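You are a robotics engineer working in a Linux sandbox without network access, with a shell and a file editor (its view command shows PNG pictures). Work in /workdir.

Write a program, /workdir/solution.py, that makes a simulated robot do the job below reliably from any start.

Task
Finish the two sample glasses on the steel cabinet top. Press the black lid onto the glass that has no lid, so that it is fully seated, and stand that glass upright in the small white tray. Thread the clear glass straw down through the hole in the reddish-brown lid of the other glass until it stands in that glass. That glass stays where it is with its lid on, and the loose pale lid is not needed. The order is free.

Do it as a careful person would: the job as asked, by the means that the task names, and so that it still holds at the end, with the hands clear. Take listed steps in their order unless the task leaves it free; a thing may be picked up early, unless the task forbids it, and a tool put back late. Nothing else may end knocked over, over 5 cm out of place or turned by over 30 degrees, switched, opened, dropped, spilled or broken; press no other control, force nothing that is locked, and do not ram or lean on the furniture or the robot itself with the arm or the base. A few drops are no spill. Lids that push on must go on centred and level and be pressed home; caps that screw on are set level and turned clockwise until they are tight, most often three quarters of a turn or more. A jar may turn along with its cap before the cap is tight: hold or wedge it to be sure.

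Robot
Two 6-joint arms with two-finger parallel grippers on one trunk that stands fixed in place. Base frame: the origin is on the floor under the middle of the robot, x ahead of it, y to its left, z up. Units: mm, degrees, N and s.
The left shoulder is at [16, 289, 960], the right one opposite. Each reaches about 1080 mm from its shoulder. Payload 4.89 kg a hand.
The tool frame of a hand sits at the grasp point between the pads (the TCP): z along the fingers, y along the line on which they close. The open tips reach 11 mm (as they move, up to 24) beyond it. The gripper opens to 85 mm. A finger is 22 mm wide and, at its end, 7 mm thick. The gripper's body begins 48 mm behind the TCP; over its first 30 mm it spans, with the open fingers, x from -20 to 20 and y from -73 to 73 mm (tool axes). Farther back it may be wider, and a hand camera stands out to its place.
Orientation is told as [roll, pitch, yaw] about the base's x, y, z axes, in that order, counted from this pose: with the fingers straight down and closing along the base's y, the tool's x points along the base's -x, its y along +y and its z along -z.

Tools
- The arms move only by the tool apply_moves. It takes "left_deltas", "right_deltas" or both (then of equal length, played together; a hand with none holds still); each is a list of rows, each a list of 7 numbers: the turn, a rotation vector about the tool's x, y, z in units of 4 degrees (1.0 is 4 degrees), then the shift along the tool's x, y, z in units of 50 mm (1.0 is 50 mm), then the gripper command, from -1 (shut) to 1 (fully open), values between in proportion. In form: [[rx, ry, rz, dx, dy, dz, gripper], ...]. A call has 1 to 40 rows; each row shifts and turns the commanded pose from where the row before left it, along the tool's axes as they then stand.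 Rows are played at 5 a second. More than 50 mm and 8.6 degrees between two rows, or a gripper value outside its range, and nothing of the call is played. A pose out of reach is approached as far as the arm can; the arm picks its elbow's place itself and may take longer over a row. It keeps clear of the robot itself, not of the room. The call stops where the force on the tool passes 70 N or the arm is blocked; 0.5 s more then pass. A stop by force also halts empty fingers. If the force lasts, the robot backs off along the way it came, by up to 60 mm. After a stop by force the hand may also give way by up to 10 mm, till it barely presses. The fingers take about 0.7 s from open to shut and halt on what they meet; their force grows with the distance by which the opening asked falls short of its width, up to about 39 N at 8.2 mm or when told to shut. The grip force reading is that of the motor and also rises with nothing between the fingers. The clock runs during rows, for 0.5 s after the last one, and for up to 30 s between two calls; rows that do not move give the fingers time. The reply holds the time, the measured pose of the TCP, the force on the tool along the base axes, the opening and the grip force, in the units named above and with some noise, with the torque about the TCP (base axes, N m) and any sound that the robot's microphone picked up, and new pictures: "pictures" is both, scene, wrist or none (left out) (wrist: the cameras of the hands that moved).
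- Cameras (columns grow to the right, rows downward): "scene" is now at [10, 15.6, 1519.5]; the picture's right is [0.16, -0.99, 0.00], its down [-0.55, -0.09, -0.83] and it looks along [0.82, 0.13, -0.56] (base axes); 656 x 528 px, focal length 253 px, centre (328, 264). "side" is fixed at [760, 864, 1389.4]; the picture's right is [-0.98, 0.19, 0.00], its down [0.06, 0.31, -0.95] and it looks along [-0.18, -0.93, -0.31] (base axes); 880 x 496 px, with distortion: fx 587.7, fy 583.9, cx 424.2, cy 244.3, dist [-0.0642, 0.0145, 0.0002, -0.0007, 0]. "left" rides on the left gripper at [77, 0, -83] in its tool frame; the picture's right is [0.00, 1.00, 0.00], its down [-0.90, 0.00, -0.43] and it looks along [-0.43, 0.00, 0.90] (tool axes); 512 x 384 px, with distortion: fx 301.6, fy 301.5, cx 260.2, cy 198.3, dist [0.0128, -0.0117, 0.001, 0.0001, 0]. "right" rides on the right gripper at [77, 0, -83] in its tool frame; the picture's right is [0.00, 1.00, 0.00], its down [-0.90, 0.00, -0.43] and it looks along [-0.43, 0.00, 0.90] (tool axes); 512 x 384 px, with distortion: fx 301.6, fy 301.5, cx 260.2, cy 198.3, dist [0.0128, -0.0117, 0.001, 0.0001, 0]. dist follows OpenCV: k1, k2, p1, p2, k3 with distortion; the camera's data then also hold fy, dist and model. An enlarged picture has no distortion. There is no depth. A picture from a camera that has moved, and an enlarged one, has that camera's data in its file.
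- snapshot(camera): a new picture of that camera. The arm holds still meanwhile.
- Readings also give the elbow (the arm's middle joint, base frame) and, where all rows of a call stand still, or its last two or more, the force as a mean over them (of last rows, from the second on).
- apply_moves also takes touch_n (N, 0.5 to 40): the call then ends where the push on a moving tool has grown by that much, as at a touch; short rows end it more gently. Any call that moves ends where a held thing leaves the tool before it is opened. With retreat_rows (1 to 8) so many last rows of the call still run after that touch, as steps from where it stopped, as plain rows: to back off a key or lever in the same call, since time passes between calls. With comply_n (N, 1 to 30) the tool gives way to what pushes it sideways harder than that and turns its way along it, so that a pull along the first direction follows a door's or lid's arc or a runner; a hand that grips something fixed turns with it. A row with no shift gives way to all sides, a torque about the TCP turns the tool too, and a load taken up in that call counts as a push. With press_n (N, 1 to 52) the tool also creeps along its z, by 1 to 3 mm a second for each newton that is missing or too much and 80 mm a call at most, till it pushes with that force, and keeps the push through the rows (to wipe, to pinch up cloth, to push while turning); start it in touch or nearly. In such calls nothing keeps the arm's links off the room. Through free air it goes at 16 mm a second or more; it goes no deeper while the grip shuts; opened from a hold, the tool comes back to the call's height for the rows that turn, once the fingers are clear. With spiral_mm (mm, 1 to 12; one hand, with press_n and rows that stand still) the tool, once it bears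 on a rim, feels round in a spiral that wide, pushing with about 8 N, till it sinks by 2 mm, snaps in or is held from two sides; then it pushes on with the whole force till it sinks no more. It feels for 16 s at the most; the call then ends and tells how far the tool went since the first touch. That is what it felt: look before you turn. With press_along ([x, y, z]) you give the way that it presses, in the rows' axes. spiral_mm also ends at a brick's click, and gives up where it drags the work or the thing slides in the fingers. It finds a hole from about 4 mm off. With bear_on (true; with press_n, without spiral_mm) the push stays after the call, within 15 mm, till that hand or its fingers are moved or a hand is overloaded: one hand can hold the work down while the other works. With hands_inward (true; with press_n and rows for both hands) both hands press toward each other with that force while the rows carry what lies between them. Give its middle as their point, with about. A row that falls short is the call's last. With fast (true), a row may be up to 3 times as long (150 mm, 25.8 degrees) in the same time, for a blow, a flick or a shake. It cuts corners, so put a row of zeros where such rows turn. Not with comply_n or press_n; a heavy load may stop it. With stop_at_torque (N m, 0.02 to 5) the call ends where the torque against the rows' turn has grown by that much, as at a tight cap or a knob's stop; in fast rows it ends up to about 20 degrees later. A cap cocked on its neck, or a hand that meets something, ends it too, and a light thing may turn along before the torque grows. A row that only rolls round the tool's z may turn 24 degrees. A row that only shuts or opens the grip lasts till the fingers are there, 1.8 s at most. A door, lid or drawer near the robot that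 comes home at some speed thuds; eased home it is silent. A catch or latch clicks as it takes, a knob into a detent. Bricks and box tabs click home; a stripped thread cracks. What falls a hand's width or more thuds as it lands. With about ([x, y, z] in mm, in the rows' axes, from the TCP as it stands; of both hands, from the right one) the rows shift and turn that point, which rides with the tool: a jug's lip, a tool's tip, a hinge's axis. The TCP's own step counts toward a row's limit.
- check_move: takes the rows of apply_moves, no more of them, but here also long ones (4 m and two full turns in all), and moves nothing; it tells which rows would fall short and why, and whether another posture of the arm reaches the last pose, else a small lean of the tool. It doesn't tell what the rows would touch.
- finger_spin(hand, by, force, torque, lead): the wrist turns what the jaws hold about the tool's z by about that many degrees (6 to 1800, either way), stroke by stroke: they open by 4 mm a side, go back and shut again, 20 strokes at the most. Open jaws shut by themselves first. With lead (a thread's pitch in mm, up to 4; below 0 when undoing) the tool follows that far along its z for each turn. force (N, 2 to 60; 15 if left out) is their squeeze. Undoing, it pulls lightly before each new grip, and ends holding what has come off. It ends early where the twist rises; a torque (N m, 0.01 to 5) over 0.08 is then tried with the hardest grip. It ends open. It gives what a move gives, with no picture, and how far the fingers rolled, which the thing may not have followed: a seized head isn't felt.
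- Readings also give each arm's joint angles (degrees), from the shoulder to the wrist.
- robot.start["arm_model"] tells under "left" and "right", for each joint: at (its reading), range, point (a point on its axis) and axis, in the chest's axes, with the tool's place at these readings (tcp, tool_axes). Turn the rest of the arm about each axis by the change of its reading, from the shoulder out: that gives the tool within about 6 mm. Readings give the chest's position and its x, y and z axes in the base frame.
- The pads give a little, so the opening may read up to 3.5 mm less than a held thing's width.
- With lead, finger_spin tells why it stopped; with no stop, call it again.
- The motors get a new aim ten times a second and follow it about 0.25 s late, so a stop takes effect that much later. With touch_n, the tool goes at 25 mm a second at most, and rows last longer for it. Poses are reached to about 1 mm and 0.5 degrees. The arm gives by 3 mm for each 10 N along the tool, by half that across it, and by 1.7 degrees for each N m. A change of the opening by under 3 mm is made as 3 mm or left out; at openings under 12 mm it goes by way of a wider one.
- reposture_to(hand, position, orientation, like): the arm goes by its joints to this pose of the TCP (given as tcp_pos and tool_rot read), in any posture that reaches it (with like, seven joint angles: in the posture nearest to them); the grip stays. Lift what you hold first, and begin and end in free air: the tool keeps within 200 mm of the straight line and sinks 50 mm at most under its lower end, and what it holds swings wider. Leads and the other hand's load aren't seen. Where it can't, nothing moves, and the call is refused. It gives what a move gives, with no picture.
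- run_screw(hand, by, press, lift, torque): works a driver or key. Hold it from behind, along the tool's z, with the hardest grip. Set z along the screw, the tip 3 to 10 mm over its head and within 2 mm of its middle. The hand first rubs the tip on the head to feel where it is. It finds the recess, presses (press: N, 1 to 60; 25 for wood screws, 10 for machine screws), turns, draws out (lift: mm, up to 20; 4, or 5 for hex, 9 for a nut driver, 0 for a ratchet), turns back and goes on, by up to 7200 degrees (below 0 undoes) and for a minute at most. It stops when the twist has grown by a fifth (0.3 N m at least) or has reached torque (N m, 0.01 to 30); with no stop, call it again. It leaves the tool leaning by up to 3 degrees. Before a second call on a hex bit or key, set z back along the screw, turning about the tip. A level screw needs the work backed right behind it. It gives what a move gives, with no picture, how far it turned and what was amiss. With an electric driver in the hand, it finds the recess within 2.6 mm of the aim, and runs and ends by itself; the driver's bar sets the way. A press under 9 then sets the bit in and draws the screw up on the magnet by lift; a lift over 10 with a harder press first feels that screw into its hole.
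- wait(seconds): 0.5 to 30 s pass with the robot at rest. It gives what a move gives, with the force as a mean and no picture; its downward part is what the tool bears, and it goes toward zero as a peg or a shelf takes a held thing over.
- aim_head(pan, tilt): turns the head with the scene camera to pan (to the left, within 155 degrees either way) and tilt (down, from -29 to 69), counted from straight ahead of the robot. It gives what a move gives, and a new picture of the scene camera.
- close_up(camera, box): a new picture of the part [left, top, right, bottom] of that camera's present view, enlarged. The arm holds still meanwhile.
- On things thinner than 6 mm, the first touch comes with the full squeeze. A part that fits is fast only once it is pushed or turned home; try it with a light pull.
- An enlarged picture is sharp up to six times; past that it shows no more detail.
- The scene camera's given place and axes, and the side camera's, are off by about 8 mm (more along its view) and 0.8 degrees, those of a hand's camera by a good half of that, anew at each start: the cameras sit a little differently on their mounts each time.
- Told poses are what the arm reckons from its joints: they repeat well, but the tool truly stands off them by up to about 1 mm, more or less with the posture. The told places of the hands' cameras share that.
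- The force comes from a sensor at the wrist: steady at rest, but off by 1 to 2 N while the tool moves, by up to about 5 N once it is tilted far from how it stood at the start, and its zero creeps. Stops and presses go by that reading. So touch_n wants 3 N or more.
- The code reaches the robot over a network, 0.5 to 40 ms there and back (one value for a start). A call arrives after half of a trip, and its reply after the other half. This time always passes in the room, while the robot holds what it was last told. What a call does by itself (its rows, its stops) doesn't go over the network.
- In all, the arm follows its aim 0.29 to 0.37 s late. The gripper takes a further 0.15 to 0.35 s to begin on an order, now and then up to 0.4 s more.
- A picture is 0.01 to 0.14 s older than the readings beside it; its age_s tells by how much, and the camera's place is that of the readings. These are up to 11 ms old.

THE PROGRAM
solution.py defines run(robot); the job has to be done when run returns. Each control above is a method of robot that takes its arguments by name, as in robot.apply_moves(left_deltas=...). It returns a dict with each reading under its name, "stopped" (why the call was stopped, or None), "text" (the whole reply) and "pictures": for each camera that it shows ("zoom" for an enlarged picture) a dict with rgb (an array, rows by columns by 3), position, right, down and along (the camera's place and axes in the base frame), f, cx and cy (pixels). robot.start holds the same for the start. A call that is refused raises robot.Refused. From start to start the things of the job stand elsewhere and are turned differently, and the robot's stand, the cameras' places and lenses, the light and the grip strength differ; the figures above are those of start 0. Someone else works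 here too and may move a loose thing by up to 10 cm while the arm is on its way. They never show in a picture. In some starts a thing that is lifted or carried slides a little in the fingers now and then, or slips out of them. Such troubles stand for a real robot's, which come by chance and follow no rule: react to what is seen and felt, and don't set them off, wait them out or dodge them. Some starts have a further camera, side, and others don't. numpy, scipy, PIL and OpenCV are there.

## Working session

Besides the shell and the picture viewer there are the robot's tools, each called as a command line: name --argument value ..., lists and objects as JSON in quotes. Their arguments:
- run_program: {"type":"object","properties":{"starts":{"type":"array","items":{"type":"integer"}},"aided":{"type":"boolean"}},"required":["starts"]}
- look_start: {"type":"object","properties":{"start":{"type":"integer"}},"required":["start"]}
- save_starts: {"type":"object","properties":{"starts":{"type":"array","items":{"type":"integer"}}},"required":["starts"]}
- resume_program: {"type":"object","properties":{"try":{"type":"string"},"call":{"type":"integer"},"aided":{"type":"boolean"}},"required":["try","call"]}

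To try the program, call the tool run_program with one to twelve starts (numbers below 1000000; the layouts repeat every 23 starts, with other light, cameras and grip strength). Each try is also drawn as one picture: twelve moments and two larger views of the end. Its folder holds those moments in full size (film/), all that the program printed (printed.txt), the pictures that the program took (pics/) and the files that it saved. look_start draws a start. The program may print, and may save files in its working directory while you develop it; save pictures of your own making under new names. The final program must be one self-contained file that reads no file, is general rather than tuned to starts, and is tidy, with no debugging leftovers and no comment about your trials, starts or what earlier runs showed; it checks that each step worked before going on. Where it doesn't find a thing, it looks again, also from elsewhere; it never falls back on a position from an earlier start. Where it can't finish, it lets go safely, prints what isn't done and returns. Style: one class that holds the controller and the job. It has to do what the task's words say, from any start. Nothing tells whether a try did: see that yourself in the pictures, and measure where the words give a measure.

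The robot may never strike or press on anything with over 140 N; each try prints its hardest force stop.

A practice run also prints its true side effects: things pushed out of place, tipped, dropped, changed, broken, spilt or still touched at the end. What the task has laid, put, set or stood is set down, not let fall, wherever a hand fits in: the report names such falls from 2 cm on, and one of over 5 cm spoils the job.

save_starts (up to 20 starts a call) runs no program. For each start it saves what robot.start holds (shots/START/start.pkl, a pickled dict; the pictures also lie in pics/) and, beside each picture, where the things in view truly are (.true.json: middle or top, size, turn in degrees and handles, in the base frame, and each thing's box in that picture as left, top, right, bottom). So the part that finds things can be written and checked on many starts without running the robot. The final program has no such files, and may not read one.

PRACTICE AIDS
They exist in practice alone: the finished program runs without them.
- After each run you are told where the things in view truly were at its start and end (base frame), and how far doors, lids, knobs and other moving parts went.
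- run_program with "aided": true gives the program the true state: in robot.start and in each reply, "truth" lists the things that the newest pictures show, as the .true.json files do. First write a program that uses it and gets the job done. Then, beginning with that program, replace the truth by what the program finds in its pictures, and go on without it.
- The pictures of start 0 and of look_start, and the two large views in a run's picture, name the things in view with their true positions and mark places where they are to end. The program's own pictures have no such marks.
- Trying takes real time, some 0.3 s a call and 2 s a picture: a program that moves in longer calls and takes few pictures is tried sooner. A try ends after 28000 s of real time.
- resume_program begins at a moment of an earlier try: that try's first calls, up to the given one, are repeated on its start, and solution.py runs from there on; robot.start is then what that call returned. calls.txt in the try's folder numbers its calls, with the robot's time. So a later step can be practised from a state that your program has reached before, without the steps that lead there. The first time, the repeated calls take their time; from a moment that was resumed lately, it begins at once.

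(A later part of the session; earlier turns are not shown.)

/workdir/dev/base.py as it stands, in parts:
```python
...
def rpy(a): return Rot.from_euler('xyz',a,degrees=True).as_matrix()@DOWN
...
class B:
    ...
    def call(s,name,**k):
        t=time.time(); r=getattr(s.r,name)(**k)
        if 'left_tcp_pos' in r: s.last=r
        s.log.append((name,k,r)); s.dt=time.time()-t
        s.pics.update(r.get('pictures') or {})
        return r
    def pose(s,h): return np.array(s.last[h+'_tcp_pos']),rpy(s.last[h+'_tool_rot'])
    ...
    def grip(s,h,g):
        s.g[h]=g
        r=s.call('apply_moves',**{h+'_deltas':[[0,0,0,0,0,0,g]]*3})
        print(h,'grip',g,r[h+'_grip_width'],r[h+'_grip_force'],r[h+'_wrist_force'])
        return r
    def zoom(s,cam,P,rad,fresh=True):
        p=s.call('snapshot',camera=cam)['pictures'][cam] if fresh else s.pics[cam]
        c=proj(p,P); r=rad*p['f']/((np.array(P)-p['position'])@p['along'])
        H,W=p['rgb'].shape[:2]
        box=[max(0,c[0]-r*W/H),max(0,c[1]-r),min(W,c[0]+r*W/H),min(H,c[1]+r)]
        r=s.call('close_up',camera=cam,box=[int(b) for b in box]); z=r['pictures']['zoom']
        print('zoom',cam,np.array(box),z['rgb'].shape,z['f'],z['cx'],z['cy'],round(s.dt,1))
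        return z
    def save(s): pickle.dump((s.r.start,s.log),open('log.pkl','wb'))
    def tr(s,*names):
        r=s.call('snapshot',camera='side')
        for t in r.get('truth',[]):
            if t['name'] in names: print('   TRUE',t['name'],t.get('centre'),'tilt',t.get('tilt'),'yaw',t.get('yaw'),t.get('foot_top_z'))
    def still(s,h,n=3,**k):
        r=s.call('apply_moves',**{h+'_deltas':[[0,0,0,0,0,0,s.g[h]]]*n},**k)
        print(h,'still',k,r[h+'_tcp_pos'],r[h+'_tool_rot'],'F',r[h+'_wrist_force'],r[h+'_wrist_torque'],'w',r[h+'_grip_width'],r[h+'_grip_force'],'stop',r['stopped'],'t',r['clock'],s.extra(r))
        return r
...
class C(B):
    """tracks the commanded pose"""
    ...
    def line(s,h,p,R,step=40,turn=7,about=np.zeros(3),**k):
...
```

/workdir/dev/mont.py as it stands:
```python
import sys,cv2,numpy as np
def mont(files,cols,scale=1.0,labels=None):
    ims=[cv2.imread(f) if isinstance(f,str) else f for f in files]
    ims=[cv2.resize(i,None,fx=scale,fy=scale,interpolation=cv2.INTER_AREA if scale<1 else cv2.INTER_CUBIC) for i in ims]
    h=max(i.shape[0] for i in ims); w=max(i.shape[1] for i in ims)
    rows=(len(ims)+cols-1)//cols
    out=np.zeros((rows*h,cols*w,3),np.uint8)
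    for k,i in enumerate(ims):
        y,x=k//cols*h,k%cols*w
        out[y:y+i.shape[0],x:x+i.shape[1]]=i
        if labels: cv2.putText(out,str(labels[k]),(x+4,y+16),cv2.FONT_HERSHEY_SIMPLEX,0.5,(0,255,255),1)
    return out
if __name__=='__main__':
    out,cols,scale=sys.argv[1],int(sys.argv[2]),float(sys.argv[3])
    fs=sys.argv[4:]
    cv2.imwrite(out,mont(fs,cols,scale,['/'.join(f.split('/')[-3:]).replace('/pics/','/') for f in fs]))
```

resume_program --try "runs/004_start0" --call 19 --aided true

```text
start 0: the program ran to its end; ended at 40 s after 29 calls; force stops 0; side effects: black lid is still touched; picture: runs/008_start0/film.png
truly, at the start (base frame, mm): drinking glass middle [620.0, 218.0, 985.0], turned 93.0 degrees; white weighing tray top [831.0, 170.0, 913.0], turned -104.0 degrees; glass straw middle [578.0, -61.0, 915.0], turned 103.0 degrees; dark-lidded drinking glass middle [711.0, -165.0, 985.0], turned -178.0 degrees; black plastic lid middle [460.0, 35.0, 927.0], turned -45.0 degrees; dark bamboo lid middle [711.0, -165.0, 1058.0], turned -178.0 degrees
truly, at the end (base frame, mm): drinking glass middle [622.0, 221.0, 985.0], turned 92.0 degrees; white weighing tray top [831.0, 170.0, 913.0], turned -104.0 degrees; glass straw middle [578.0, -61.0, 915.0], turned 103.0 degrees; dark-lidded drinking glass middle [711.0, -165.0, 985.0], turned -178.0 degrees; black plastic lid middle [622.0, 221.0, 1075.0], turned -45.0 degrees; weighing tray middle [831.0, 170.0, 917.0], turned -104.0 degrees; top supply cabinet drawer middle [619.0, 159.0, 779.0], slid to 0.0 (shut 0.0, open 475.0); bamboo lid middle [882.0, 47.0, 919.0], turned -45.0 degrees; dark bamboo lid middle [711.0, -165.0, 1058.0], turned -178.0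 degrees
truly, parts that move: top supply cabinet drawer slides from 0 (shut) to 475 (open) mm: 0 at the start, 0 to 0 on the way, 0 at the end
6.0, 1095.0]
left path [ 623.2  221.4 1085.6] err [-0.01  0.7   1.12] 0.3 F [-0.5, 0.4, 4.2] [0.12, 0.06, 0.03] w 74.8 stop  t 27.7
   TRUE drinking glass [622.0, 221.0, 985.0] tilt 0 yaw 92.0 [911.0, 1059.0]
   TRUE black plastic lid [622.0, 221.0, 1075.0] tilt 2 yaw -45.0 [1057.0, 1093.0]
left path [ 622.7  221.3 1085.6] err [0.2 0.6 1.9] 0.14 F [0.2, 0.0, 6.2] [0.03, 0.21, 0.0] w 74.8 stop  t 29.1
   TRUE drinking glass [622.0, 221.0, 985.0] tilt 0 yaw 92.0 [911.0, 1059.0]
   TRUE black plastic lid [622.0, 221.0, 1075.0] tilt 1 yaw -45.0 [1058.0, 1092.0]
zoom side [351.9  273.95 523.91 370.9 ] (497, 880, 3) 2975.8 374.2 -146.4 0.6
left still {'press_n': 8} [622.8, 221.2, 1085.5] [0.0, 0.1, 0.1] F [0.4, 0.4, 6.1] [-0.04, 0.19, 0.0] w 74.8 37.9 stop None t 31.0 []
   TRUE drinking glass [622.0, 221.0, 985.0] tilt 0 yaw 92.0 [911.0, 1059.0]
   TRUE black plastic lid [622.0, 221.0, 1075.0] tilt 1 yaw -45.0 [1058.0, 1092.0]
left still {'press_n': 12} [622.9, 221.2, 1085.5] [0.2, 0.0, 0.1] F [0.2, 0.4, 12.5] [0.03, 0.25, 0.03] w 74.8 38.6 stop None t 32.8 []
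   TRUE drinking glass [622.0, 221.0, 985.0] tilt 0 yaw 92.0 [911.0, 1059.0]
   TRUE black plastic lid [622.0, 221.0, 1075.0] tilt 1 yaw -45.0 [1058.0, 1092.0]
left still {'press_n': 16} [623.0, 221.1, 1085.4] [0.4, -0.1, 0.1] F [0.1, -0.2, 16.8] [0.16, 0.28, 0.02] w 74.8 38.9 stop None t 34.6 []
   TRUE drinking glass [622.0, 221.0, 985.0] tilt 0 yaw 92.0 [911.0, 1059.0]
   TRUE black plastic lid [622.0, 221.0, 1075.0] tilt 1 yaw -45.0 [1058.0, 1093.0]
left still {'press_n': 20} [623.1, 221.0, 1085.3] [0.6, -0.2, 0.1] F [-0.3, -0.3, 20.5] [0.26, 0.26, 0.02] w 74.8 38.5 stop None t 36.4 []
   TRUE drinking glass [622.0, 221.0, 985.0] tilt 0 yaw 92.0 [911.0, 1059.0]
   TRUE black plastic lid [622.0, 221.0, 1075.0] tilt 2 yaw -45.0 [1057.0, 1093.0]
left still {'press_n': 24} [623.0, 220.9, 1085.2] [0.7, -0.4, 0.1] F [2.0, -0.4, 24.3] [0.36, 0.19, 0.0] w 74.8 38.7 stop None t 38.2 []
   TRUE drinking glass [622.0, 221.0, 985.0] tilt 0 yaw 92.0 [911.0, 1059.0]
   TRUE black plastic lid [622.0, 221.0, 1075.0] tilt 2 yaw -45.0 [1057.0, 1093.0]
left still {'press_n': 27} [622.9, 221.1, 1085.0] [0.8, -0.5, 0.1] F [2.2, 0.0, 25.7] [0.37, 0.21, 0.0] w 74.8 39.3 stop None t 40.0 []
   TRUE drinking glass [622.0, 221.0, 985.0] tilt 0 yaw 92.0 [911.0, 1059.0]
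   TRUE black plastic lid [622.0, 221.0, 1075.0] tilt 2 yaw -45.0 [1057.0, 1093.0]
zoom side [351.9  273.95 523.91 370.9 ] (497, 880, 3) 2975.8 374.2 -146.4 0.7
```

```bash
cd /workdir; d=$(ls -d runs/* | tail -1); head -20 $d/printed.txt| cut -c1-220 ; python3 dev/mont.py /tmp/m1.png 2 1 $(ls $d/pics/*zoom.png) runs/007_start0/pics/*zoom.png
```

```text
[30.77  0.   -3.78]
left path [ 620.1  220.9 1094.7] err [-0.4   0.2   0.34] 0.1 F [0.7, 0.6, -0.2] [-0.09, 0.12, 0.02] w 74.8 stop  t 19.0
   TRUE drinking glass [620.0, 218.0, 985.0] tilt 0 yaw 93.0 [911.0, 1059.0]
   TRUE black plastic lid [618.0, 220.0, 1085.0] tilt 7 yaw -45.0 [1061.0, 1108.0]
left path [ 620.5  220.8 1087.4] err [-0.    0.1   0.24] 0.1 F [0.6, -0.2, 0.6] [0.04, 0.07, 0.02] w 74.8 stop  t 21.2
   TRUE drinking glass [620.0, 218.0, 985.0] tilt 0 yaw 93.0 [911.0, 1059.0]
   TRUE black plastic lid [618.0, 220.0, 1077.0] tilt 7 yaw -45.0 [1054.0, 1100.0]
left path [ 625.3  221.5 1086.8] err [-0.7   0.8  -0.36] 0.0 F [0.6, -0.8, 0.5] [0.1, 0.08, 0.0] w 74.8 stop  t 23.5
   TRUE drinking glass [622.0, 220.0, 985.0] tilt 0 yaw 92.0 [911.0, 1059.0]
   TRUE black plastic lid [623.0, 221.0, 1077.0] tilt 7 yaw -45.0 [1054.0, 1100.0]
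zoom side [351.9  273.95 523.91 370.9 ] (497, 880, 3) 2975.8 374.2 -146.4 0.6
left path [ 624.9  221.4 1086.5] err [-0.06  0.7   0.29] 0.32 F [0.3, 0.4, 0.0] [-0.03, 0.05, 0.02] w 74.8 stop  t 25.1
   TRUE drinking glass [622.0, 221.0, 985.0] tilt 0 yaw 92.0 [911.0, 1059.0]
   TRUE black plastic lid [623.0, 221.0, 1076.0] tilt 5 yaw -45.0 [1055.0, 1098.0]
left path [ 623.8  221.3 1086.1] err [-0.15  0.6   0.87] 0.22 F [0.5, 0.1, -0.6] [0.0, 0.08, 0.02] w 74.8 stop  t 26.5
   TRUE drinking glass [622.0, 221.0, 985.0] tilt 0 yaw 92.0 [911.0, 1059.0]
   TRUE black plastic lid [622.0, 221.0, 1076.0] tilt 3 yaw -45.0 [1056.0, 1095.0]
left path [ 623.2  221.4 1085.6] err [-0.01  0.7   1.12] 0.3 F [-0.5, 0.4, 4.2] [0.12, 0.06, 0.03] w 74.8 stop  t 27.7
   TRUE drinking glass [622.0, 221.0, 985.0] tilt 0 yaw 92.0 [911.0, 1059.0]
   TRUE black plastic lid [622.0, 221.0, 1075.0] tilt 2 yaw -45.0 [1057.0, 1093.0]
```

View /tmp/m1.png

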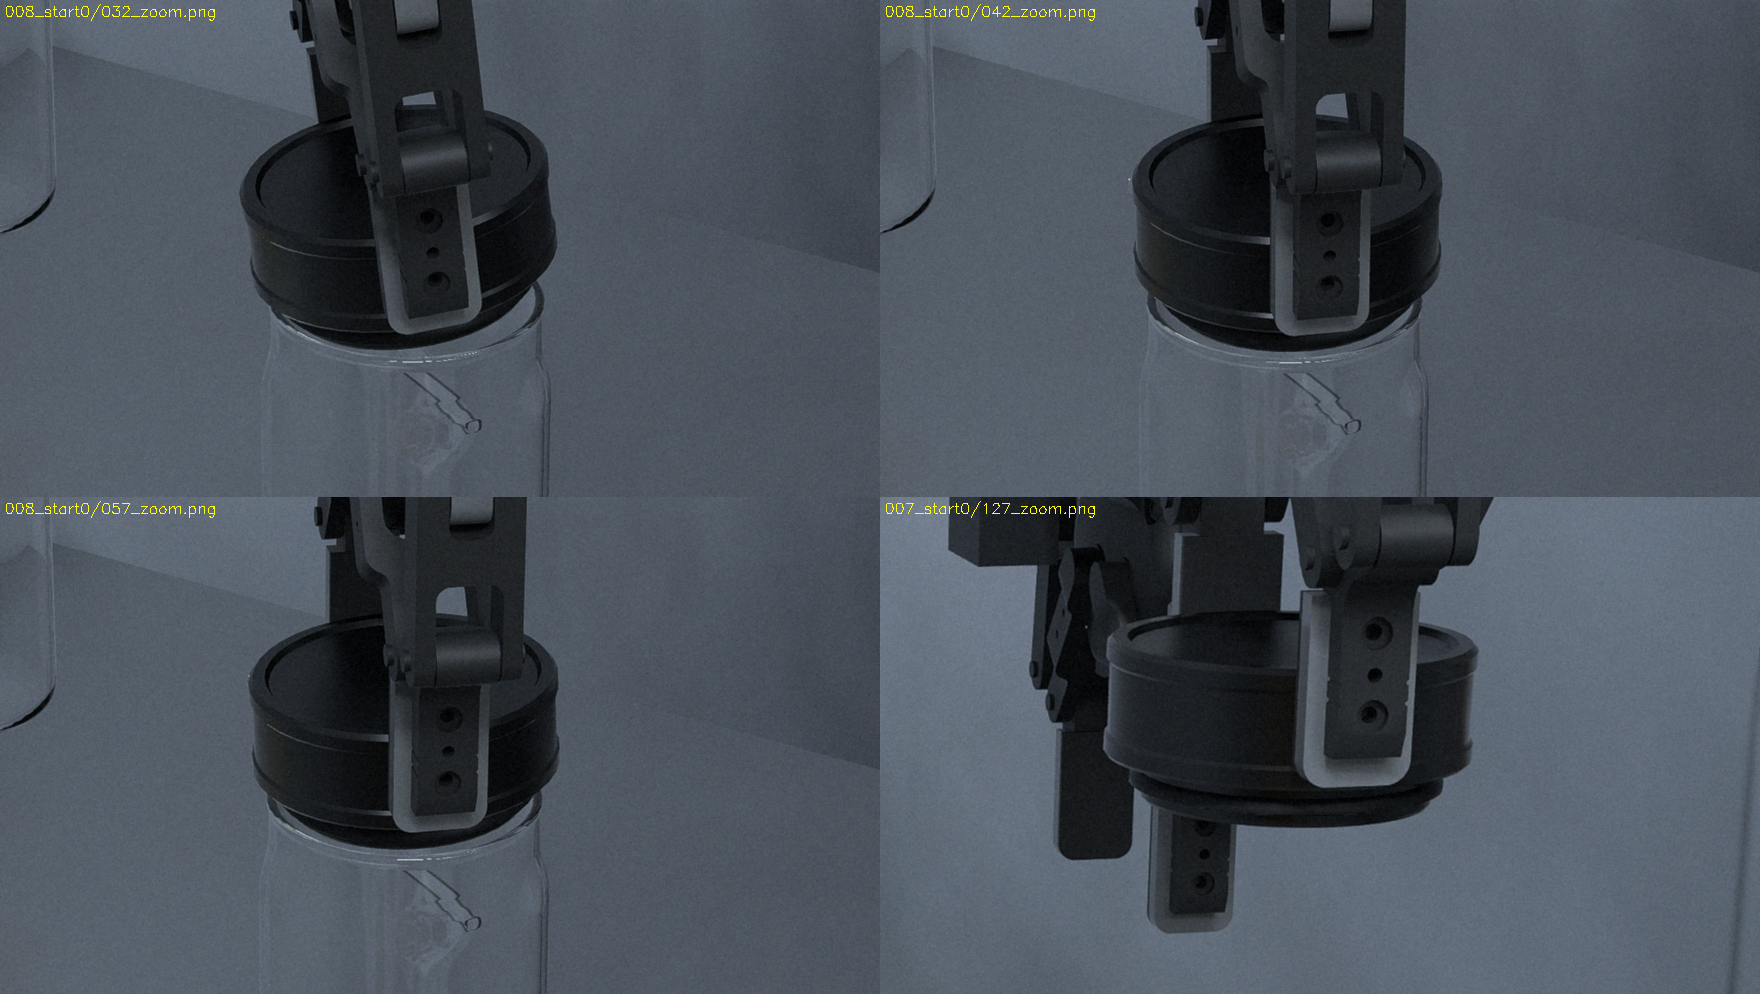

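```bash
cd /workdir; tail -22 runs/008_start0/calls.txt | tr '\n' ';'; cat > dev/e1.py <<'E'
def run(robot):
    b=C(robot); b.g['left']=-1
    N=('black plastic lid','drinking glass')
    R=rpy([0,0,0])
    b.cmd['left']=(np.array([622.5,220.7,1083.7]),rpy([0,0,0]))
    b.line('left',[622.5,220.7,1085.5],R)
    b.grip('left',1); b.tr(*N)
    b.line('left',[622,221,1130],R); b.grip('left',-1);b.tr(*N)
    b.zoom('side',[620,218,1070],60,False)
    b.line('left',[622,221,1090],R,step=2,touch_n=3)
    for f in (10,20,25,30,35,40,45,50):
        b.still('left',6,press_n=f); b.tr(*N)
    b.zoom('side',[620,218,1070],60,False)
    b.call('apply_moves',left_deltas=[[0,0,0,0,0,-0.5,-1]]*2); b.tr(*N)
    b.zoom('side',[620,218,1070],60,False)
    b.save()
E
cat dev/base.py dev/e1.py > solution.py
```

```text
27 25.1 s apply_moves;28 25.1 s snapshot;29 26.5 s apply_moves;30 26.5 s snapshot;31 27.7 s apply_moves;32 27.7 s snapshot;33 29.1 s apply_moves;34 29.1 s snapshot;35 29.2 s close_up;36 31.0 s apply_moves;37 31.0 s snapshot;38 32.8 s apply_moves;39 32.8 s snapshot;40 34.6 s apply_moves;41 34.6 s snapshot;42 36.4 s apply_moves;43 36.4 s snapshot;44 38.2 s apply_moves;45 38.2 s snapshot;46 40.0 s apply_moves;47 40.0 s snapshot;48 40.0 s close_up;
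```

resume_program --try "runs/008_start0" --call 35 --aided true

```text
start 0: the program ran to its end; ended at 53 s after 28 calls; force stops 0; side effects: none; picture: runs/009_start0/film.png
truly, at the start (base frame, mm): drinking glass middle [620.0, 218.0, 985.0], turned 93.0 degrees; white weighing tray top [831.0, 170.0, 913.0], turned -104.0 degrees; glass straw middle [578.0, -61.0, 915.0], turned 103.0 degrees; dark-lidded drinking glass middle [711.0, -165.0, 985.0], turned -178.0 degrees; black plastic lid middle [460.0, 35.0, 927.0], turned -45.0 degrees; dark bamboo lid middle [711.0, -165.0, 1058.0], turned -178.0 degrees
truly, at the end (base frame, mm): drinking glass middle [623.0, 221.0, 985.0], turned 92.0 degrees; white weighing tray top [831.0, 170.0, 913.0], turned -104.0 degrees; glass straw middle [578.0, -61.0, 915.0], turned 103.0 degrees; dark-lidded drinking glass middle [711.0, -165.0, 985.0], turned -178.0 degrees; black plastic lid middle [625.0, 219.0, 1073.0], turned -46.0 degrees; weighing tray middle [831.0, 170.0, 917.0], turned -104.0 degrees; top supply cabinet drawer middle [619.0, 159.0, 779.0], slid to 0.0 (shut 0.0, open 475.0); bamboo lid middle [882.0, 47.0, 919.0], turned -45.0 degrees; dark bamboo lid middle [711.0, -165.0, 1058.0], turned -178.0 degrees
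truly, parts that move: top supply cabinet drawer slides from 0 (shut) to 475 (open) mm: 0 at the start, 0 to 0 on the way, 0 at the end
2.0 [911.0, 1059.0]
   TRUE black plastic lid [624.0, 219.0, 1073.0] tilt 11 yaw -45.0 [1048.0, 1098.0]
left still {'press_n': 20} [621.8, 221.3, 1115.3] [0.3, -0.1, 0.1] F [-0.4, 1.0, 20.0] [0.03, 0.32, 0.04] w 0.0 22.7 stop None t 40.8 []
   TRUE drinking glass [623.0, 221.0, 985.0] tilt 0 yaw 92.0 [911.0, 1059.0]
   TRUE black plastic lid [624.0, 219.0, 1073.0] tilt 11 yaw -45.0 [1049.0, 1097.0]
left still {'press_n': 25} [621.6, 221.4, 1115.2] [0.3, -0.1, 0.1] F [-0.6, 1.4, 23.9] [0.01, 0.35, 0.04] w 0.0 22.6 stop None t 42.6 []
   TRUE drinking glass [623.0, 221.0, 985.0] tilt 0 yaw 92.0 [911.0, 1059.0]
   TRUE black plastic lid [624.0, 219.0, 1073.0] tilt 11 yaw -45.0 [1049.0, 1097.0]
left still {'press_n': 30} [621.2, 221.5, 1115.1] [0.4, -0.1, 0.1] F [-1.2, 1.5, 30.0] [0.05, 0.4, 0.04] w 0.0 22.3 stop None t 44.5 []
   TRUE drinking glass [623.0, 221.0, 985.0] tilt 0 yaw 92.0 [911.0, 1059.0]
   TRUE black plastic lid [624.0, 219.0, 1073.0] tilt 10 yaw -45.0 [1049.0, 1097.0]
left still {'press_n': 35} [621.2, 221.6, 1115.0] [0.4, 0.0, 0.1] F [-3.5, 1.0, 34.5] [0.08, 0.53, 0.04] w 0.0 22.8 stop None t 46.3 []
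   TRUE drinking glass [623.0, 221.0, 985.0] tilt 0 yaw 92.0 [911.0, 1059.0]
   TRUE black plastic lid [624.0, 219.0, 1073.0] tilt 10 yaw -45.0 [1050.0, 1097.0]
left still {'press_n': 40} [621.2, 221.6, 1114.9] [0.4, 0.0, 0.1] F [-3.8, 1.3, 39.2] [0.07, 0.58, 0.03] w 0.0 29.1 stop None t 48.1 []
   TRUE drinking glass [623.0, 221.0, 985.0] tilt 0 yaw 92.0 [911.0, 1059.0]
   TRUE black plastic lid [624.0, 219.0, 1073.0] tilt 10 yaw -45.0 [1050.0, 1097.0]
left still {'press_n': 45} [621.1, 221.7, 1114.8] [0.4, 0.0, 0.1] F [-4.0, 1.3, 45.3] [0.12, 0.66, 0.01] w 0.0 29.4 stop None t 49.9 []
   TRUE drinking glass [623.0, 221.0, 985.0] tilt 0 yaw 92.0 [911.0, 1059.0]
   TRUE black plastic lid [624.0, 219.0, 1073.0] tilt 9 yaw -45.0 [1050.0, 1097.0]
left still {'press_n': 50} [621.0, 221.8, 1114.8] [0.4, -0.1, 0.1] F [-4.4, 1.3, 49.7] [0.15, 0.68, 0.0] w 0.0 28.9 stop None t 51.7 []
   TRUE drinking glass [623.0, 221.0, 985.0] tilt 0 yaw 92.0 [911.0, 1059.0]
   TRUE black plastic lid [624.0, 220.0, 1073.0] tilt 9 yaw -45.0 [1050.0, 1096.0]
zoom side [351.9  273.95 523.91 370.9 ] (497, 880, 3) 2975.8 374.2 -146.4 0.6
   TRUE drinking glass [623.0, 221.0, 985.0] tilt 0 yaw 92.0 [911.0, 1059.0]
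   TRUE black plastic lid [625.0, 219.0, 1073.0] tilt 11 yaw -46.0 [1048.0, 1098.0]
zoom side [351.9  273.95 523.91 370.9 ] (497, 880, 3) 2975.8 374.2 -146.4 0.6
```

```bash
cd /workdir; d=$(ls -d runs/* | tail -1); head -12 $d/printed.txt| cut -c1-220 ; python3 dev/mont.py /tmp/m1.png 3 0.7 $(ls $d/pics/*zoom.png)
```

```text
left path [ 622.5  221.2 1085.8] err [0.  0.5 0.3] 0.22 F [0.1, 0.0, 1.6] [0.01, 0.05, 0.01] w 74.8 stop  t 30.0
left grip 1 85.2 0.0 [0.2, -0.2, 0.2]
   TRUE drinking glass [622.0, 221.0, 985.0] tilt 0 yaw 92.0 [911.0, 1059.0]
   TRUE black plastic lid [624.0, 219.0, 1073.0] tilt 11 yaw -45.0 [1048.0, 1098.0]
left path [ 621.6  221.2 1130. ] err [-0.4  0.2  0. ] 0.22 F [0.4, 0.0, 0.4] [0.02, 0.04, 0.02] w 85.2 stop  t 32.6
left grip -1 0.0 22.6 [0.0, 0.0, 0.5]
   TRUE drinking glass [622.0, 221.0, 985.0] tilt 0 yaw 92.0 [911.0, 1059.0]
   TRUE black plastic lid [624.0, 219.0, 1073.0] tilt 11 yaw -45.0 [1048.0, 1098.0]
zoom side [351.9  273.95 523.91 370.9 ] (497, 880, 3) 2975.8 374.2 -146.4 0.6
left path [ 621.6  221.2 1115.7] err [-0.4  0.2 25.7] 0.22 F [0.1, 0.7, 1.4] [-0.05, 0.07, 0.03] w 0.0 stop stopped in row 10 (left hand): the force on the tool changed t 37.2
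left still {'press_n': 10} [621.9, 221.3, 1115.5] [0.2, -0.1, 0.1] F [-0.4, 0.6, 11.3] [0.01, 0.15, 0.04] w 0.0 22.2 stop None t 39.0 []
   TRUE drinking glass [623.0, 221.0, 985.0] tilt 0 yaw 92.0 [911.0, 1059.0]
```

```bash
cd /workdir; cat > dev/e1.py <<'E'
def run(robot):
    b=C(robot); b.g['left']=-1
    N=('black plastic lid','drinking glass')
    R=rpy([0,0,0])
    for f in (29,31,34,37,40,45,50,52):
        b.still('left',5,press_n=f); b.tr(*N)
        if f in (34,45): b.zoom('side',[620,218,1070],60,False)
    b.zoom('side',[620,218,1070],60,False)
    b.call('apply_moves',left_deltas=[[0,0,0,0,0,-0.5,-1]]*2); b.tr(*N)
    b.zoom('side',[620,218,1070],60,False)
    b.save()
E
cat dev/base.py dev/e1.py > solution.py
```

```text
(no output)
```

resume_program --try "runs/008_start0" --call 47 --aided true

```text
start 0: the program ran to its end; ended at 54 s after 22 calls; force stops 0; side effects: black lid is still touched; picture: runs/010_start0/film.png
truly, at the start (base frame, mm): drinking glass middle [620.0, 218.0, 985.0], turned 93.0 degrees; white weighing tray top [831.0, 170.0, 913.0], turned -104.0 degrees; glass straw middle [578.0, -61.0, 915.0], turned 103.0 degrees; dark-lidded drinking glass middle [711.0, -165.0, 985.0], turned -178.0 degrees; black plastic lid middle [460.0, 35.0, 927.0], turned -45.0 degrees; dark bamboo lid middle [711.0, -165.0, 1058.0], turned -178.0 degrees
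truly, at the end (base frame, mm): drinking glass middle [622.0, 220.0, 985.0], turned 93.0 degrees; white weighing tray top [831.0, 170.0, 913.0], turned -104.0 degrees; glass straw middle [578.0, -61.0, 915.0], turned 103.0 degrees; dark-lidded drinking glass middle [711.0, -165.0, 985.0], turned -178.0 degrees; black plastic lid middle [624.0, 220.0, 1100.0], turned -43.0 degrees; weighing tray middle [831.0, 170.0, 917.0], turned -104.0 degrees; top supply cabinet drawer middle [619.0, 159.0, 779.0], slid to 0.0 (shut 0.0, open 475.0); bamboo lid middle [882.0, 47.0, 919.0], turned -45.0 degrees; dark bamboo lid middle [711.0, -165.0, 1058.0], turned -178.0 degrees
truly, parts that move: top supply cabinet drawer slides from 0 (shut) to 475 (open) mm: 0 at the start, 0 to 0 on the way, 0 at the end; second supply cabinet drawer slides from 0 (shut) to 475 (open) mm: 0 at the start, 0 to 0 on the way, 0 at the end
.8, 0.2] F [1.6, -2.2, 30.2] [0.46, 0.16, 0.06] w 75.6 38.7 stop None t 43.2 []
   TRUE drinking glass [622.0, 221.0, 985.0] tilt 0 yaw 92.0 [911.0, 1059.0]
   TRUE black plastic lid [623.0, 220.0, 1074.0] tilt 6 yaw -45.0 [1054.0, 1095.0]
left still {'press_n': 34} [623.9, 220.6, 1080.3] [1.0, -0.8, 0.1] F [0.8, -2.2, 32.0] [0.42, 0.06, 0.04] w 75.6 38.5 stop None t 44.9 []
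   TRUE drinking glass [622.0, 221.0, 985.0] tilt 0 yaw 92.0 [911.0, 1059.0]
   TRUE black plastic lid [623.0, 220.0, 1074.0] tilt 6 yaw -45.0 [1053.0, 1095.0]
zoom side [351.9  273.95 523.91 370.9 ] (497, 880, 3) 2975.8 374.2 -146.4 0.6
left still {'press_n': 37} [623.9, 220.5, 1074.3] [1.1, -0.8, 0.1] F [1.8, -1.8, 31.2] [0.46, 0.1, 0.02] w 75.6 38.9 stop None t 46.5 []
   TRUE drinking glass [622.0, 221.0, 985.0] tilt 0 yaw 92.0 [911.0, 1059.0]
   TRUE black plastic lid [623.0, 220.0, 1074.0] tilt 7 yaw -45.0 [1052.0, 1096.0]
left still {'press_n': 40} [623.7, 220.6, 1064.0] [0.8, -0.7, 0.1] F [3.6, -1.6, 28.7] [0.3, 0.13, 0.01] w 76.0 38.2 stop None t 48.1 []
   TRUE drinking glass [622.0, 221.0, 985.0] tilt 0 yaw 92.0 [911.0, 1059.0]
   TRUE black plastic lid [623.0, 220.0, 1074.0] tilt 8 yaw -45.0 [1051.0, 1096.0]
left still {'press_n': 45} [623.9, 220.6, 1058.7] [0.8, -0.6, 0.1] F [0.4, -1.7, 43.4] [0.33, 0.33, 0.04] w 76.4 37.6 stop None t 49.7 []
   TRUE drinking glass [622.0, 221.0, 985.0] tilt 0 yaw 92.0 [911.0, 1059.0]
   TRUE black plastic lid [624.0, 220.0, 1073.0] tilt 9 yaw -45.0 [1050.0, 1097.0]
zoom side [351.9  273.95 523.91 370.9 ] (497, 880, 3) 2975.8 374.2 -146.4 0.7
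left still {'press_n': 50} [623.9, 220.8, 1058.3] [1.1, -0.8, 0.1] F [-0.8, -0.9, 49.2] [0.51, 0.27, 0.04] w 76.4 37.9 stop None t 51.3 []
   TRUE drinking glass [622.0, 221.0, 985.0] tilt 0 yaw 92.0 [911.0, 1059.0]
   TRUE black plastic lid [624.0, 220.0, 1073.0] tilt 9 yaw -45.0 [1050.0, 1096.0]
left still {'press_n': 52} [623.8, 221.3, 1055.7] [1.0, -0.9, 0.1] F [-1.6, -3.3, 46.3] [0.74, 0.11, 0.11] w 78.0 36.5 stop None t 52.9 []
   TRUE drinking glass [622.0, 221.0, 985.0] tilt 0 yaw 92.0 [911.0, 1059.0]
   TRUE black plastic lid [624.0, 220.0, 1073.0] tilt 9 yaw -45.0 [1050.0, 1096.0]
zoom side [351.9  273.95 523.91 370.9 ] (497, 880, 3) 2975.8 374.2 -146.4 0.7
   TRUE drinking glass [622.0, 220.0, 985.0] tilt 0 yaw 93.0 [911.0, 1059.0]
   TRUE black plastic lid [624.0, 220.0, 1100.0] tilt 8 yaw -43.0 [1078.0, 1123.0]
zoom side [351.9  273.95 523.91 370.9 ] (497, 880, 3) 2975.8 374.2 -146.4 0.7
```

```bash
cd /workdir; d=$(ls -d runs/* | tail -1); head -10 $d/printed.txt| cut -c1-220 ; python3 dev/mont.py /tmp/m1.png 2 0.7 $(ls $d/pics/*zoom.png)
```

```text
left still {'press_n': 29} [623.2, 220.7, 1084.3] [0.9, -0.6, 0.1] F [0.9, -0.7, 27.7] [0.5, 0.07, 0.0] w 75.2 39.0 stop None t 41.6 []
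   TRUE drinking glass [622.0, 221.0, 985.0] tilt 0 yaw 92.0 [911.0, 1059.0]
   TRUE black plastic lid [622.0, 220.0, 1075.0] tilt 4 yaw -45.0 [1055.0, 1094.0]
left still {'press_n': 31} [623.7, 220.8, 1082.7] [1.0, -0.8, 0.2] F [1.6, -2.2, 30.2] [0.46, 0.16, 0.06] w 75.6 38.7 stop None t 43.2 []
   TRUE drinking glass [622.0, 221.0, 985.0] tilt 0 yaw 92.0 [911.0, 1059.0]
   TRUE black plastic lid [623.0, 220.0, 1074.0] tilt 6 yaw -45.0 [1054.0, 1095.0]
left still {'press_n': 34} [623.9, 220.6, 1080.3] [1.0, -0.8, 0.1] F [0.8, -2.2, 32.0] [0.42, 0.06, 0.04] w 75.6 38.5 stop None t 44.9 []
   TRUE drinking glass [622.0, 221.0, 985.0] tilt 0 yaw 92.0 [911.0, 1059.0]
   TRUE black plastic lid [623.0, 220.0, 1074.0] tilt 6 yaw -45.0 [1053.0, 1095.0]
zoom side [351.9  273.95 523.91 370.9 ] (497, 880, 3) 2975.8 374.2 -146.4 0.6
```

```bash
cd /workdir; cat > dev/e1.py <<'E'
def run(robot):
    b=C(robot); b.g['left']=-1
    b.cmd['left']=(np.array([620,218,1094.]),rpy([0,0,0]))
    N=('black plastic lid','drinking glass')
    R=rpy([0,0,0])
    plug=np.array([1.0,-0.8,26.9])
    def at(e,R): return e-R@plug
    mouth=np.array([620,218.4,1059.])
    Rt=rpy([0,8,0])
    b.line('left',at(mouth+[-3,0,8],Rt),Rt,step=5,turn=3,about=plug)
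    b.line('left',at(mouth+[-3,0,0.7],Rt),Rt,step=1)
    b.line('left',at(mouth+[1,0,0.7],Rt),Rt,step=0.7); b.tr(*N)
    for t,x,z in ((8,3,0),(6,4,-0.3),(5,5,-0.6),(4,6,-0.8),(3,7,-1),(2.5,8,-1.5),(2,9,-2),(1.5,10,-3),(1,11,-4),(0,11,-6)):
        Rk=rpy([0,t,0])
        r=b.line('left',at(mouth+[x,0,z],Rk),Rk,step=0.3,turn=0.5,about=plug)
        p,Rm=b.pose('left'); print('      plug',p+Rm@plug); b.tr(*N)
    b.zoom('side',[620,218,1070],60,False)
    b.save()
E
cat dev/base.py dev/e1.py > solution.py
```

```text
(no output)
```

resume_program --try "runs/004_start0" --call 19 --aided true

```text
start 0: the program ran to its end; ended at 38 s after 25 calls; force stops 0; side effects: black lid is still touched; picture: runs/011_start0/film.png
truly, at the start (base frame, mm): drinking glass middle [620.0, 218.0, 985.0], turned 93.0 degrees; white weighing tray top [831.0, 170.0, 913.0], turned -104.0 degrees; glass straw middle [578.0, -61.0, 915.0], turned 103.0 degrees; dark-lidded drinking glass middle [711.0, -165.0, 985.0], turned -178.0 degrees; black plastic lid middle [460.0, 35.0, 927.0], turned -45.0 degrees; dark bamboo lid middle [711.0, -165.0, 1058.0], turned -178.0 degrees
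truly, at the end (base frame, mm): drinking glass middle [630.0, 220.0, 985.0], turned 92.0 degrees; white weighing tray top [831.0, 170.0, 913.0], turned -104.0 degrees; glass straw middle [578.0, -61.0, 915.0], turned 103.0 degrees; dark-lidded drinking glass middle [711.0, -165.0, 985.0], turned -178.0 degrees; black plastic lid middle [631.0, 219.0, 1075.0], turned -45.0 degrees; weighing tray middle [831.0, 170.0, 917.0], turned -104.0 degrees; top supply cabinet drawer middle [619.0, 159.0, 779.0], slid to 0.0 (shut 0.0, open 475.0); bamboo lid middle [882.0, 47.0, 919.0], turned -45.0 degrees; dark bamboo lid middle [711.0, -165.0, 1058.0], turned -178.0 degrees
truly, parts that move: top supply cabinet drawer slides from 0 (shut) to 475 (open) mm: 0 at the start, 0 to 0 on the way, 0 at the end
stop  t 27.9
      plug [ 624.56  218.9  1058.69]
   TRUE drinking glass [625.0, 219.0, 985.0] tilt 0 yaw 93.0 [911.0, 1059.0]
   TRUE black plastic lid [626.0, 219.0, 1075.0] tilt 5 yaw -45.0 [1054.0, 1097.0]
left path [ 628.5  219.6 1085.7] err [-0.37  0.4   0.74] 0.14 F [0.0, -0.2, 2.2] [0.03, 0.05, 0.02] w 74.8 stop  t 28.9
      plug [ 625.67  218.85 1058.93]
   TRUE drinking glass [626.0, 219.0, 985.0] tilt 0 yaw 92.0 [911.0, 1059.0]
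   TRUE black plastic lid [627.0, 219.0, 1075.0] tilt 4 yaw -45.0 [1055.0, 1096.0]
left path [ 629.5  219.7 1085.7] err [0.09 0.5  0.89] 0.1 F [-0.3, 0.1, 3.6] [-0.1, 0.11, 0.01] w 74.8 stop  t 29.9
      plug [ 627.14  218.9  1058.89]
   TRUE drinking glass [627.0, 219.0, 985.0] tilt 0 yaw 92.0 [911.0, 1059.0]
   TRUE black plastic lid [628.0, 219.0, 1075.0] tilt 3 yaw -45.0 [1056.0, 1095.0]
left path [ 630.2  219.8 1085.8] err [0.03 0.6  1.47] 0.2 F [-1.4, 0.0, 4.5] [-0.13, 0.0, 0.0] w 74.8 stop  t 31.3
      plug [ 628.03  218.91 1058.97]
   TRUE drinking glass [627.0, 219.0, 985.0] tilt 0 yaw 92.0 [911.0, 1059.0]
   TRUE black plastic lid [628.0, 219.0, 1075.0] tilt 3 yaw -45.0 [1056.0, 1095.0]
left path [ 630.9  219.3 1085.9] err [-0.04  0.1   2.05] 0.22 F [-1.3, 0.2, 7.0] [-0.25, 0.09, 0.01] w 74.8 stop  t 32.7
      plug [ 628.87  218.5  1059.06]
   TRUE drinking glass [628.0, 219.0, 985.0] tilt 1 yaw 92.0 [911.0, 1060.0]
   TRUE black plastic lid [629.0, 219.0, 1076.0] tilt 3 yaw -45.0 [1057.0, 1094.0]
left path [ 632.1  219.  1085.8] err [ 0.4  -0.2   2.94] 0.51 F [-1.4, -0.1, 8.0] [-0.27, 0.1, 0.0] w 74.8 stop  t 34.3
      plug [ 630.25  218.02 1058.95]
   TRUE drinking glass [629.0, 219.0, 986.0] tilt 1 yaw 92.0 [911.0, 1060.0]
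   TRUE black plastic lid [631.0, 218.0, 1076.0] tilt 2 yaw -45.0 [1057.0, 1094.0]
left path [ 633.1  218.9 1085.9] err [ 0.63 -0.3   4.02] 0.24 F [-2.0, 0.5, 10.0] [-0.33, 0.16, -0.01] w 74.8 stop  t 35.9
      plug [ 631.58  218.06 1059.03]
   TRUE drinking glass [631.0, 219.0, 985.0] tilt 1 yaw 92.0 [911.0, 1060.0]
   TRUE black plastic lid [632.0, 218.0, 1076.0] tilt 2 yaw -45.0 [1058.0, 1093.0]
left path [ 631.9  219.5 1085.9] err [-0.1  0.3  6. ] 0.3 F [-0.6, 1.5, 13.8] [-0.33, 0.25, 0.01] w 74.8 stop  t 37.9
      plug [ 630.85  218.61 1059.  ]
   TRUE drinking glass [630.0, 220.0, 985.0] tilt 1 yaw 92.0 [911.0, 1060.0]
   TRUE black plastic lid [631.0, 219.0, 1075.0] tilt 1 yaw -45.0 [1058.0, 1093.0]
zoom side [351.9  273.95 523.91 370.9 ] (497, 880, 3) 2975.8 374.2 -146.4 0.7
```

```bash
cd /workdir; d=$(ls -d runs/* | tail -1); head -30 $d/printed.txt| cut -c1-220
```

```text
left path [ 621.1  219.5 1094.5] err [-0.63  0.3   1.  ] 0.2 F [0.9, 0.6, -0.2] [-0.08, 0.14, 0.03] w 74.8 stop  t 19.0
left path [ 621.5  219.5 1086.3] err [-0.23  0.3   0.1 ] 0.2 F [0.9, -0.1, 1.0] [0.03, 0.12, 0.02] w 74.8 stop  t 21.2
left path [ 625.6  219.2 1086.4] err [-0.13 -0.    0.2 ] 0.2 F [0.6, 0.4, 0.3] [-0.02, 0.11, 0.01] w 74.8 stop  t 23.0
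   TRUE drinking glass [621.0, 219.0, 985.0] tilt 0 yaw 93.0 [911.0, 1059.0]
   TRUE black plastic lid [623.0, 219.0, 1076.0] tilt 8 yaw -45.0 [1053.0, 1100.0]
left path [ 627.8  219.5 1085.5] err [0.07 0.3  0.  ] 0.2 F [0.4, 0.4, 0.5] [-0.04, 0.03, 0.01] w 74.8 stop  t 25.2
      plug [ 623.07  218.79 1059.  ]
   TRUE drinking glass [623.0, 219.0, 985.0] tilt 0 yaw 93.0 [911.0, 1059.0]
   TRUE black plastic lid [625.0, 219.0, 1075.0] tilt 8 yaw -45.0 [1051.0, 1099.0]
left path [ 628.1  219.6 1085.3] err [ 0.29  0.4  -0.05] 0.1 F [-0.1, 0.2, 0.5] [0.01, 0.03, 0.01] w 74.8 stop  t 26.6
      plug [ 624.34  218.8  1058.65]
   TRUE drinking glass [624.0, 219.0, 985.0] tilt 0 yaw 93.0 [911.0, 1059.0]
   TRUE black plastic lid [626.0, 219.0, 1075.0] tilt 6 yaw -45.0 [1053.0, 1097.0]
left path [ 627.9  219.7 1085.4] err [-0.44  0.5   0.29] 0.0 F [0.2, 0.1, 0.7] [-0.04, -0.01, 0.02] w 74.8 stop  t 27.9
      plug [ 624.56  218.9  1058.69]
   TRUE drinking glass [625.0, 219.0, 985.0] tilt 0 yaw 93.0 [911.0, 1059.0]
   TRUE black plastic lid [626.0, 219.0, 1075.0] tilt 5 yaw -45.0 [1054.0, 1097.0]
left path [ 628.5  219.6 1085.7] err [-0.37  0.4   0.74] 0.14 F [0.0, -0.2, 2.2] [0.03, 0.05, 0.02] w 74.8 stop  t 28.9
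      plug [ 625.67  218.85 1058.93]
   TRUE drinking glass [626.0, 219.0, 985.0] tilt 0 yaw 92.0 [911.0, 1059.0]
   TRUE black plastic lid [627.0, 219.0, 1075.0] tilt 4 yaw -45.0 [1055.0, 1096.0]
left path [ 629.5  219.7 1085.7] err [0.09 0.5  0.89] 0.1 F [-0.3, 0.1, 3.6] [-0.1, 0.11, 0.01] w 74.8 stop  t 29.9
      plug [ 627.14  218.9  1058.89]
   TRUE drinking glass [627.0, 219.0, 985.0] tilt 0 yaw 92.0 [911.0, 1059.0]
   TRUE black plastic lid [628.0, 219.0, 1075.0] tilt 3 yaw -45.0 [1056.0, 1095.0]
left path [ 630.2  219.8 1085.8] err [0.03 0.6  1.47] 0.2 F [-1.4, 0.0, 4.5] [-0.13, 0.0, 0.0] w 74.8 stop  t 31.3
      plug [ 628.03  218.91 1058.97]
   TRUE drinking glass [627.0, 219.0, 985.0] tilt 0 yaw 92.0 [911.0, 1059.0]
   TRUE black plastic lid [628.0, 219.0, 1075.0] tilt 3 yaw -45.0 [1056.0, 1095.0]
left path [ 630.9  219.3 1085.9] err [-0.04  0.1   2.05] 0.22 F [-1.3, 0.2, 7.0] [-0.25, 0.09, 0.01] w 74.8 stop  t 32.7
```

```bash
cd /workdir; cat > dev/e1.py <<'E'
def run(robot):
    b=C(robot); b.g['left']=-1
    b.cmd['left']=(np.array([620,218,1094.]),rpy([0,0,0]))
    N=('black plastic lid','drinking glass')
    R=rpy([0,0,0])
    b.line('left',[621,224,1087],R,step=3); b.tr(*N)
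    b.line('left',[621,224,1045],R,step=2); b.tr(*N)
    b.zoom('side',[620,218,1070],60,False)
    b.line('left',[621,224,1066],R,step=3); b.tr(*N)
    b.line('left',[621,219.2,1066],R,step=1); b.tr(*N)
    b.save()
E
cat dev/base.py dev/e1.py > solution.py
```

```text
(no output)
```

resume_program --try "runs/004_start0" --call 19 --aided true

```text
start 0: the program ran to its end; ended at 28 s after 9 calls; force stops 0; side effects: glass is still touched; black lid is still touched; picture: runs/012_start0/film.png
truly, at the start (base frame, mm): drinking glass middle [620.0, 218.0, 985.0], turned 93.0 degrees; white weighing tray top [831.0, 170.0, 913.0], turned -104.0 degrees; glass straw middle [578.0, -61.0, 915.0], turned 103.0 degrees; dark-lidded drinking glass middle [711.0, -165.0, 985.0], turned -178.0 degrees; black plastic lid middle [460.0, 35.0, 927.0], turned -45.0 degrees; dark bamboo lid middle [711.0, -165.0, 1058.0], turned -178.0 degrees
truly, at the end (base frame, mm): drinking glass middle [620.0, 216.0, 986.0], turned 93.0 degrees; white weighing tray top [831.0, 170.0, 913.0], turned -104.0 degrees; glass straw middle [578.0, -61.0, 915.0], turned 103.0 degrees; dark-lidded drinking glass middle [711.0, -165.0, 985.0], turned -178.0 degrees; black plastic lid middle [620.0, 219.0, 1077.0], turned -45.0 degrees; weighing tray middle [831.0, 170.0, 917.0], turned -104.0 degrees; top supply cabinet drawer middle [619.0, 159.0, 779.0], slid to 0.0 (shut 0.0, open 475.0); bamboo lid middle [882.0, 47.0, 919.0], turned -45.0 degrees; dark bamboo lid middle [711.0, -165.0, 1058.0], turned -178.0 degrees; second supply cabinet drawer middle [619.0, 159.0, 635.0], slid to 0.0 (shut 0.0, open 475.0)
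truly, parts that move: top supply cabinet drawer slides from 0 (shut) to 475 (open) mm: 0 at the start, 0 to 0 on the way, 0 at the end; second supply cabinet drawer slides from 0 (shut) to 475 (open) mm: 0 at the start, 0 to 0 on the way, 0 at the end
left path [ 620.5  224.5 1087. ] err [-0.5  0.5  0. ] 0.1 F [0.5, 0.0, 0.2] [0.01, 0.08, 0.03] w 74.8 stop  t 19.2
   TRUE drinking glass [620.0, 218.0, 985.0] tilt 0 yaw 93.0 [911.0, 1059.0]
   TRUE black plastic lid [620.0, 224.0, 1077.0] tilt 0 yaw -45.0 [1060.0, 1093.0]
left path [ 621.3  223.9 1070.2] err [ 0.3 -0.1 25.2] 2.6 F [-2.7, 0.2, 51.9] [-1.15, -0.01, -0.04] w 76.4 stop  t 24.1
   TRUE drinking glass [620.0, 218.0, 985.0] tilt 0 yaw 93.0 [911.0, 1059.0]
   TRUE black plastic lid [620.0, 224.0, 1075.0] tilt 0 yaw -45.0 [1059.0, 1092.0]
zoom side [351.9  273.95 523.91 370.9 ] (497, 880, 3) 2975.8 374.2 -146.4 0.7
left path [ 621.2  224.  1071.8] err [0.2 0.  5.8] 0.99 F [2.5, -0.6, 12.2] [-0.53, 0.03, 0.08] w 75.6 stop  t 26.1
   TRUE drinking glass [620.0, 218.0, 985.0] tilt 0 yaw 93.0 [911.0, 1059.0]
   TRUE black plastic lid [620.0, 224.0, 1077.0] tilt 2 yaw -45.0 [1059.0, 1095.0]
left path [ 621.4  219.5 1071.9] err [0.4 0.3 5.9] 0.81 F [0.9, 0.9, 13.0] [-0.45, -0.03, 0.03] w 75.6 stop  t 27.7
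   TRUE drinking glass [620.0, 216.0, 986.0] tilt 2 yaw 93.0 [911.0, 1061.0]
   TRUE black plastic lid [620.0, 219.0, 1077.0] tilt 2 yaw -45.0 [1058.0, 1095.0]
```

```bash
cd /workdir; cat > dev/e1.py <<'E'
def run(robot):
    b=C(robot); b.g['left']=-1
    b.cmd['left']=(np.array([620,218,1094.]),rpy([0,0,0]))
    N=('black plastic lid','drinking glass')
    R=rpy([0,0,0])
    b.line('left',[626,219,1085.5],R,step=1); b.tr(*N)
    b.grip('left',1); b.tr(*N)
    b.line('left',[625,218.5,1058],R,step=3); b.tr(*N)
    b.grip('left',-1); b.tr(*N)
    b.zoom('side',[620,218,1070],60,False)
    b.line('left',[625,218.5,1062],R,step=1); b.tr(*N)
    b.line('left',[620,218.5,1062],R,step=1); b.tr(*N)
    b.save()
E
cat dev/base.py dev/e1.py > solution.py
```

```text
(no output)
```

resume_program --try "runs/004_start0" --call 19 --aided true

```text
start 0: the program ran to its end; ended at 30 s after 13 calls; force stops 0; side effects: black lid is still touched; picture: runs/013_start0/film.png
truly, at the start (base frame, mm): drinking glass middle [620.0, 218.0, 985.0], turned 93.0 degrees; white weighing tray top [831.0, 170.0, 913.0], turned -104.0 degrees; glass straw middle [578.0, -61.0, 915.0], turned 103.0 degrees; dark-lidded drinking glass middle [711.0, -165.0, 985.0], turned -178.0 degrees; black plastic lid middle [460.0, 35.0, 927.0], turned -45.0 degrees; dark bamboo lid middle [711.0, -165.0, 1058.0], turned -178.0 degrees
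truly, at the end (base frame, mm): drinking glass middle [616.0, 218.0, 985.0], turned 93.0 degrees; white weighing tray top [831.0, 170.0, 913.0], turned -104.0 degrees; glass straw middle [578.0, -61.0, 915.0], turned 103.0 degrees; dark-lidded drinking glass middle [711.0, -165.0, 985.0], turned -178.0 degrees; black plastic lid middle [612.0, 218.0, 1077.0], turned -46.0 degrees; weighing tray middle [831.0, 170.0, 917.0], turned -104.0 degrees; top supply cabinet drawer middle [619.0, 159.0, 779.0], slid to 0.0 (shut 0.0, open 475.0); bamboo lid middle [882.0, 47.0, 919.0], turned -45.0 degrees; dark bamboo lid middle [711.0, -165.0, 1058.0], turned -178.0 degrees; second supply cabinet drawer middle [619.0, 159.0, 635.0], slid to 0.0 (shut 0.0, open 475.0)
truly, parts that move: top supply cabinet drawer slides from 0 (shut) to 475 (open) mm: 0 at the start, 0 to 0 on the way, 0 at the end; second supply cabinet drawer slides from 0 (shut) to 475 (open) mm: 0 at the start, 0 to 0 on the way, 0 at the end
left path [ 625.   219.7 1086. ] err [-1.   0.7  0.5] 0.1 F [-0.3, 0.3, 1.2] [-0.03, -0.08, 0.02] w 74.8 stop  t 20.6
   TRUE drinking glass [620.0, 218.0, 985.0] tilt 0 yaw 93.0 [911.0, 1059.0]
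   TRUE black plastic lid [624.0, 219.0, 1076.0] tilt 0 yaw -45.0 [1059.0, 1092.0]
left grip 1 85.2 0.0 [0.3, 0.1, 0.0]
   TRUE drinking glass [620.0, 218.0, 985.0] tilt 0 yaw 93.0 [911.0, 1059.0]
   TRUE black plastic lid [617.0, 218.0, 1074.0] tilt 14 yaw -46.0 [1045.0, 1103.0]
left path [ 624.1  219.3 1057.6] err [-0.9  0.8 -0.4] 0.1 F [0.3, 0.4, 0.8] [-0.04, 0.04, 0.02] w 85.2 stop  t 24.9
   TRUE drinking glass [620.0, 218.0, 985.0] tilt 0 yaw 93.0 [911.0, 1059.0]
   TRUE black plastic lid [617.0, 218.0, 1074.0] tilt 14 yaw -46.0 [1045.0, 1103.0]
left grip -1 77.2 37.0 [0.2, 0.7, 0.7]
   TRUE drinking glass [620.0, 219.0, 985.0] tilt 0 yaw 93.0 [911.0, 1059.0]
   TRUE black plastic lid [617.0, 219.0, 1074.0] tilt 13 yaw -46.0 [1046.0, 1102.0]
zoom side [351.9  273.95 523.91 370.9 ] (497, 880, 3) 2975.8 374.2 -146.4 0.8
left path [ 624.7  219.4 1061.8] err [-0.3  0.9 -0.2] 0.1 F [0.3, 0.5, 0.1] [-0.05, 0.02, 0.02] w 77.2 stop  t 28.5
   TRUE drinking glass [620.0, 219.0, 985.0] tilt 0 yaw 93.0 [911.0, 1059.0]
   TRUE black plastic lid [618.0, 219.0, 1078.0] tilt 13 yaw -46.0 [1050.0, 1106.0]
left path [ 619.3  218.7 1060.7] err [-0.7  0.2 -1.3] 0.1 F [0.3, 0.0, 0.1] [0.04, -0.01, 0.02] w 77.2 stop  t 30.1
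   TRUE drinking glass [616.0, 218.0, 985.0] tilt 0 yaw 93.0 [911.0, 1060.0]
   TRUE black plastic lid [612.0, 218.0, 1077.0] tilt 13 yaw -46.0 [1049.0, 1106.0]
```

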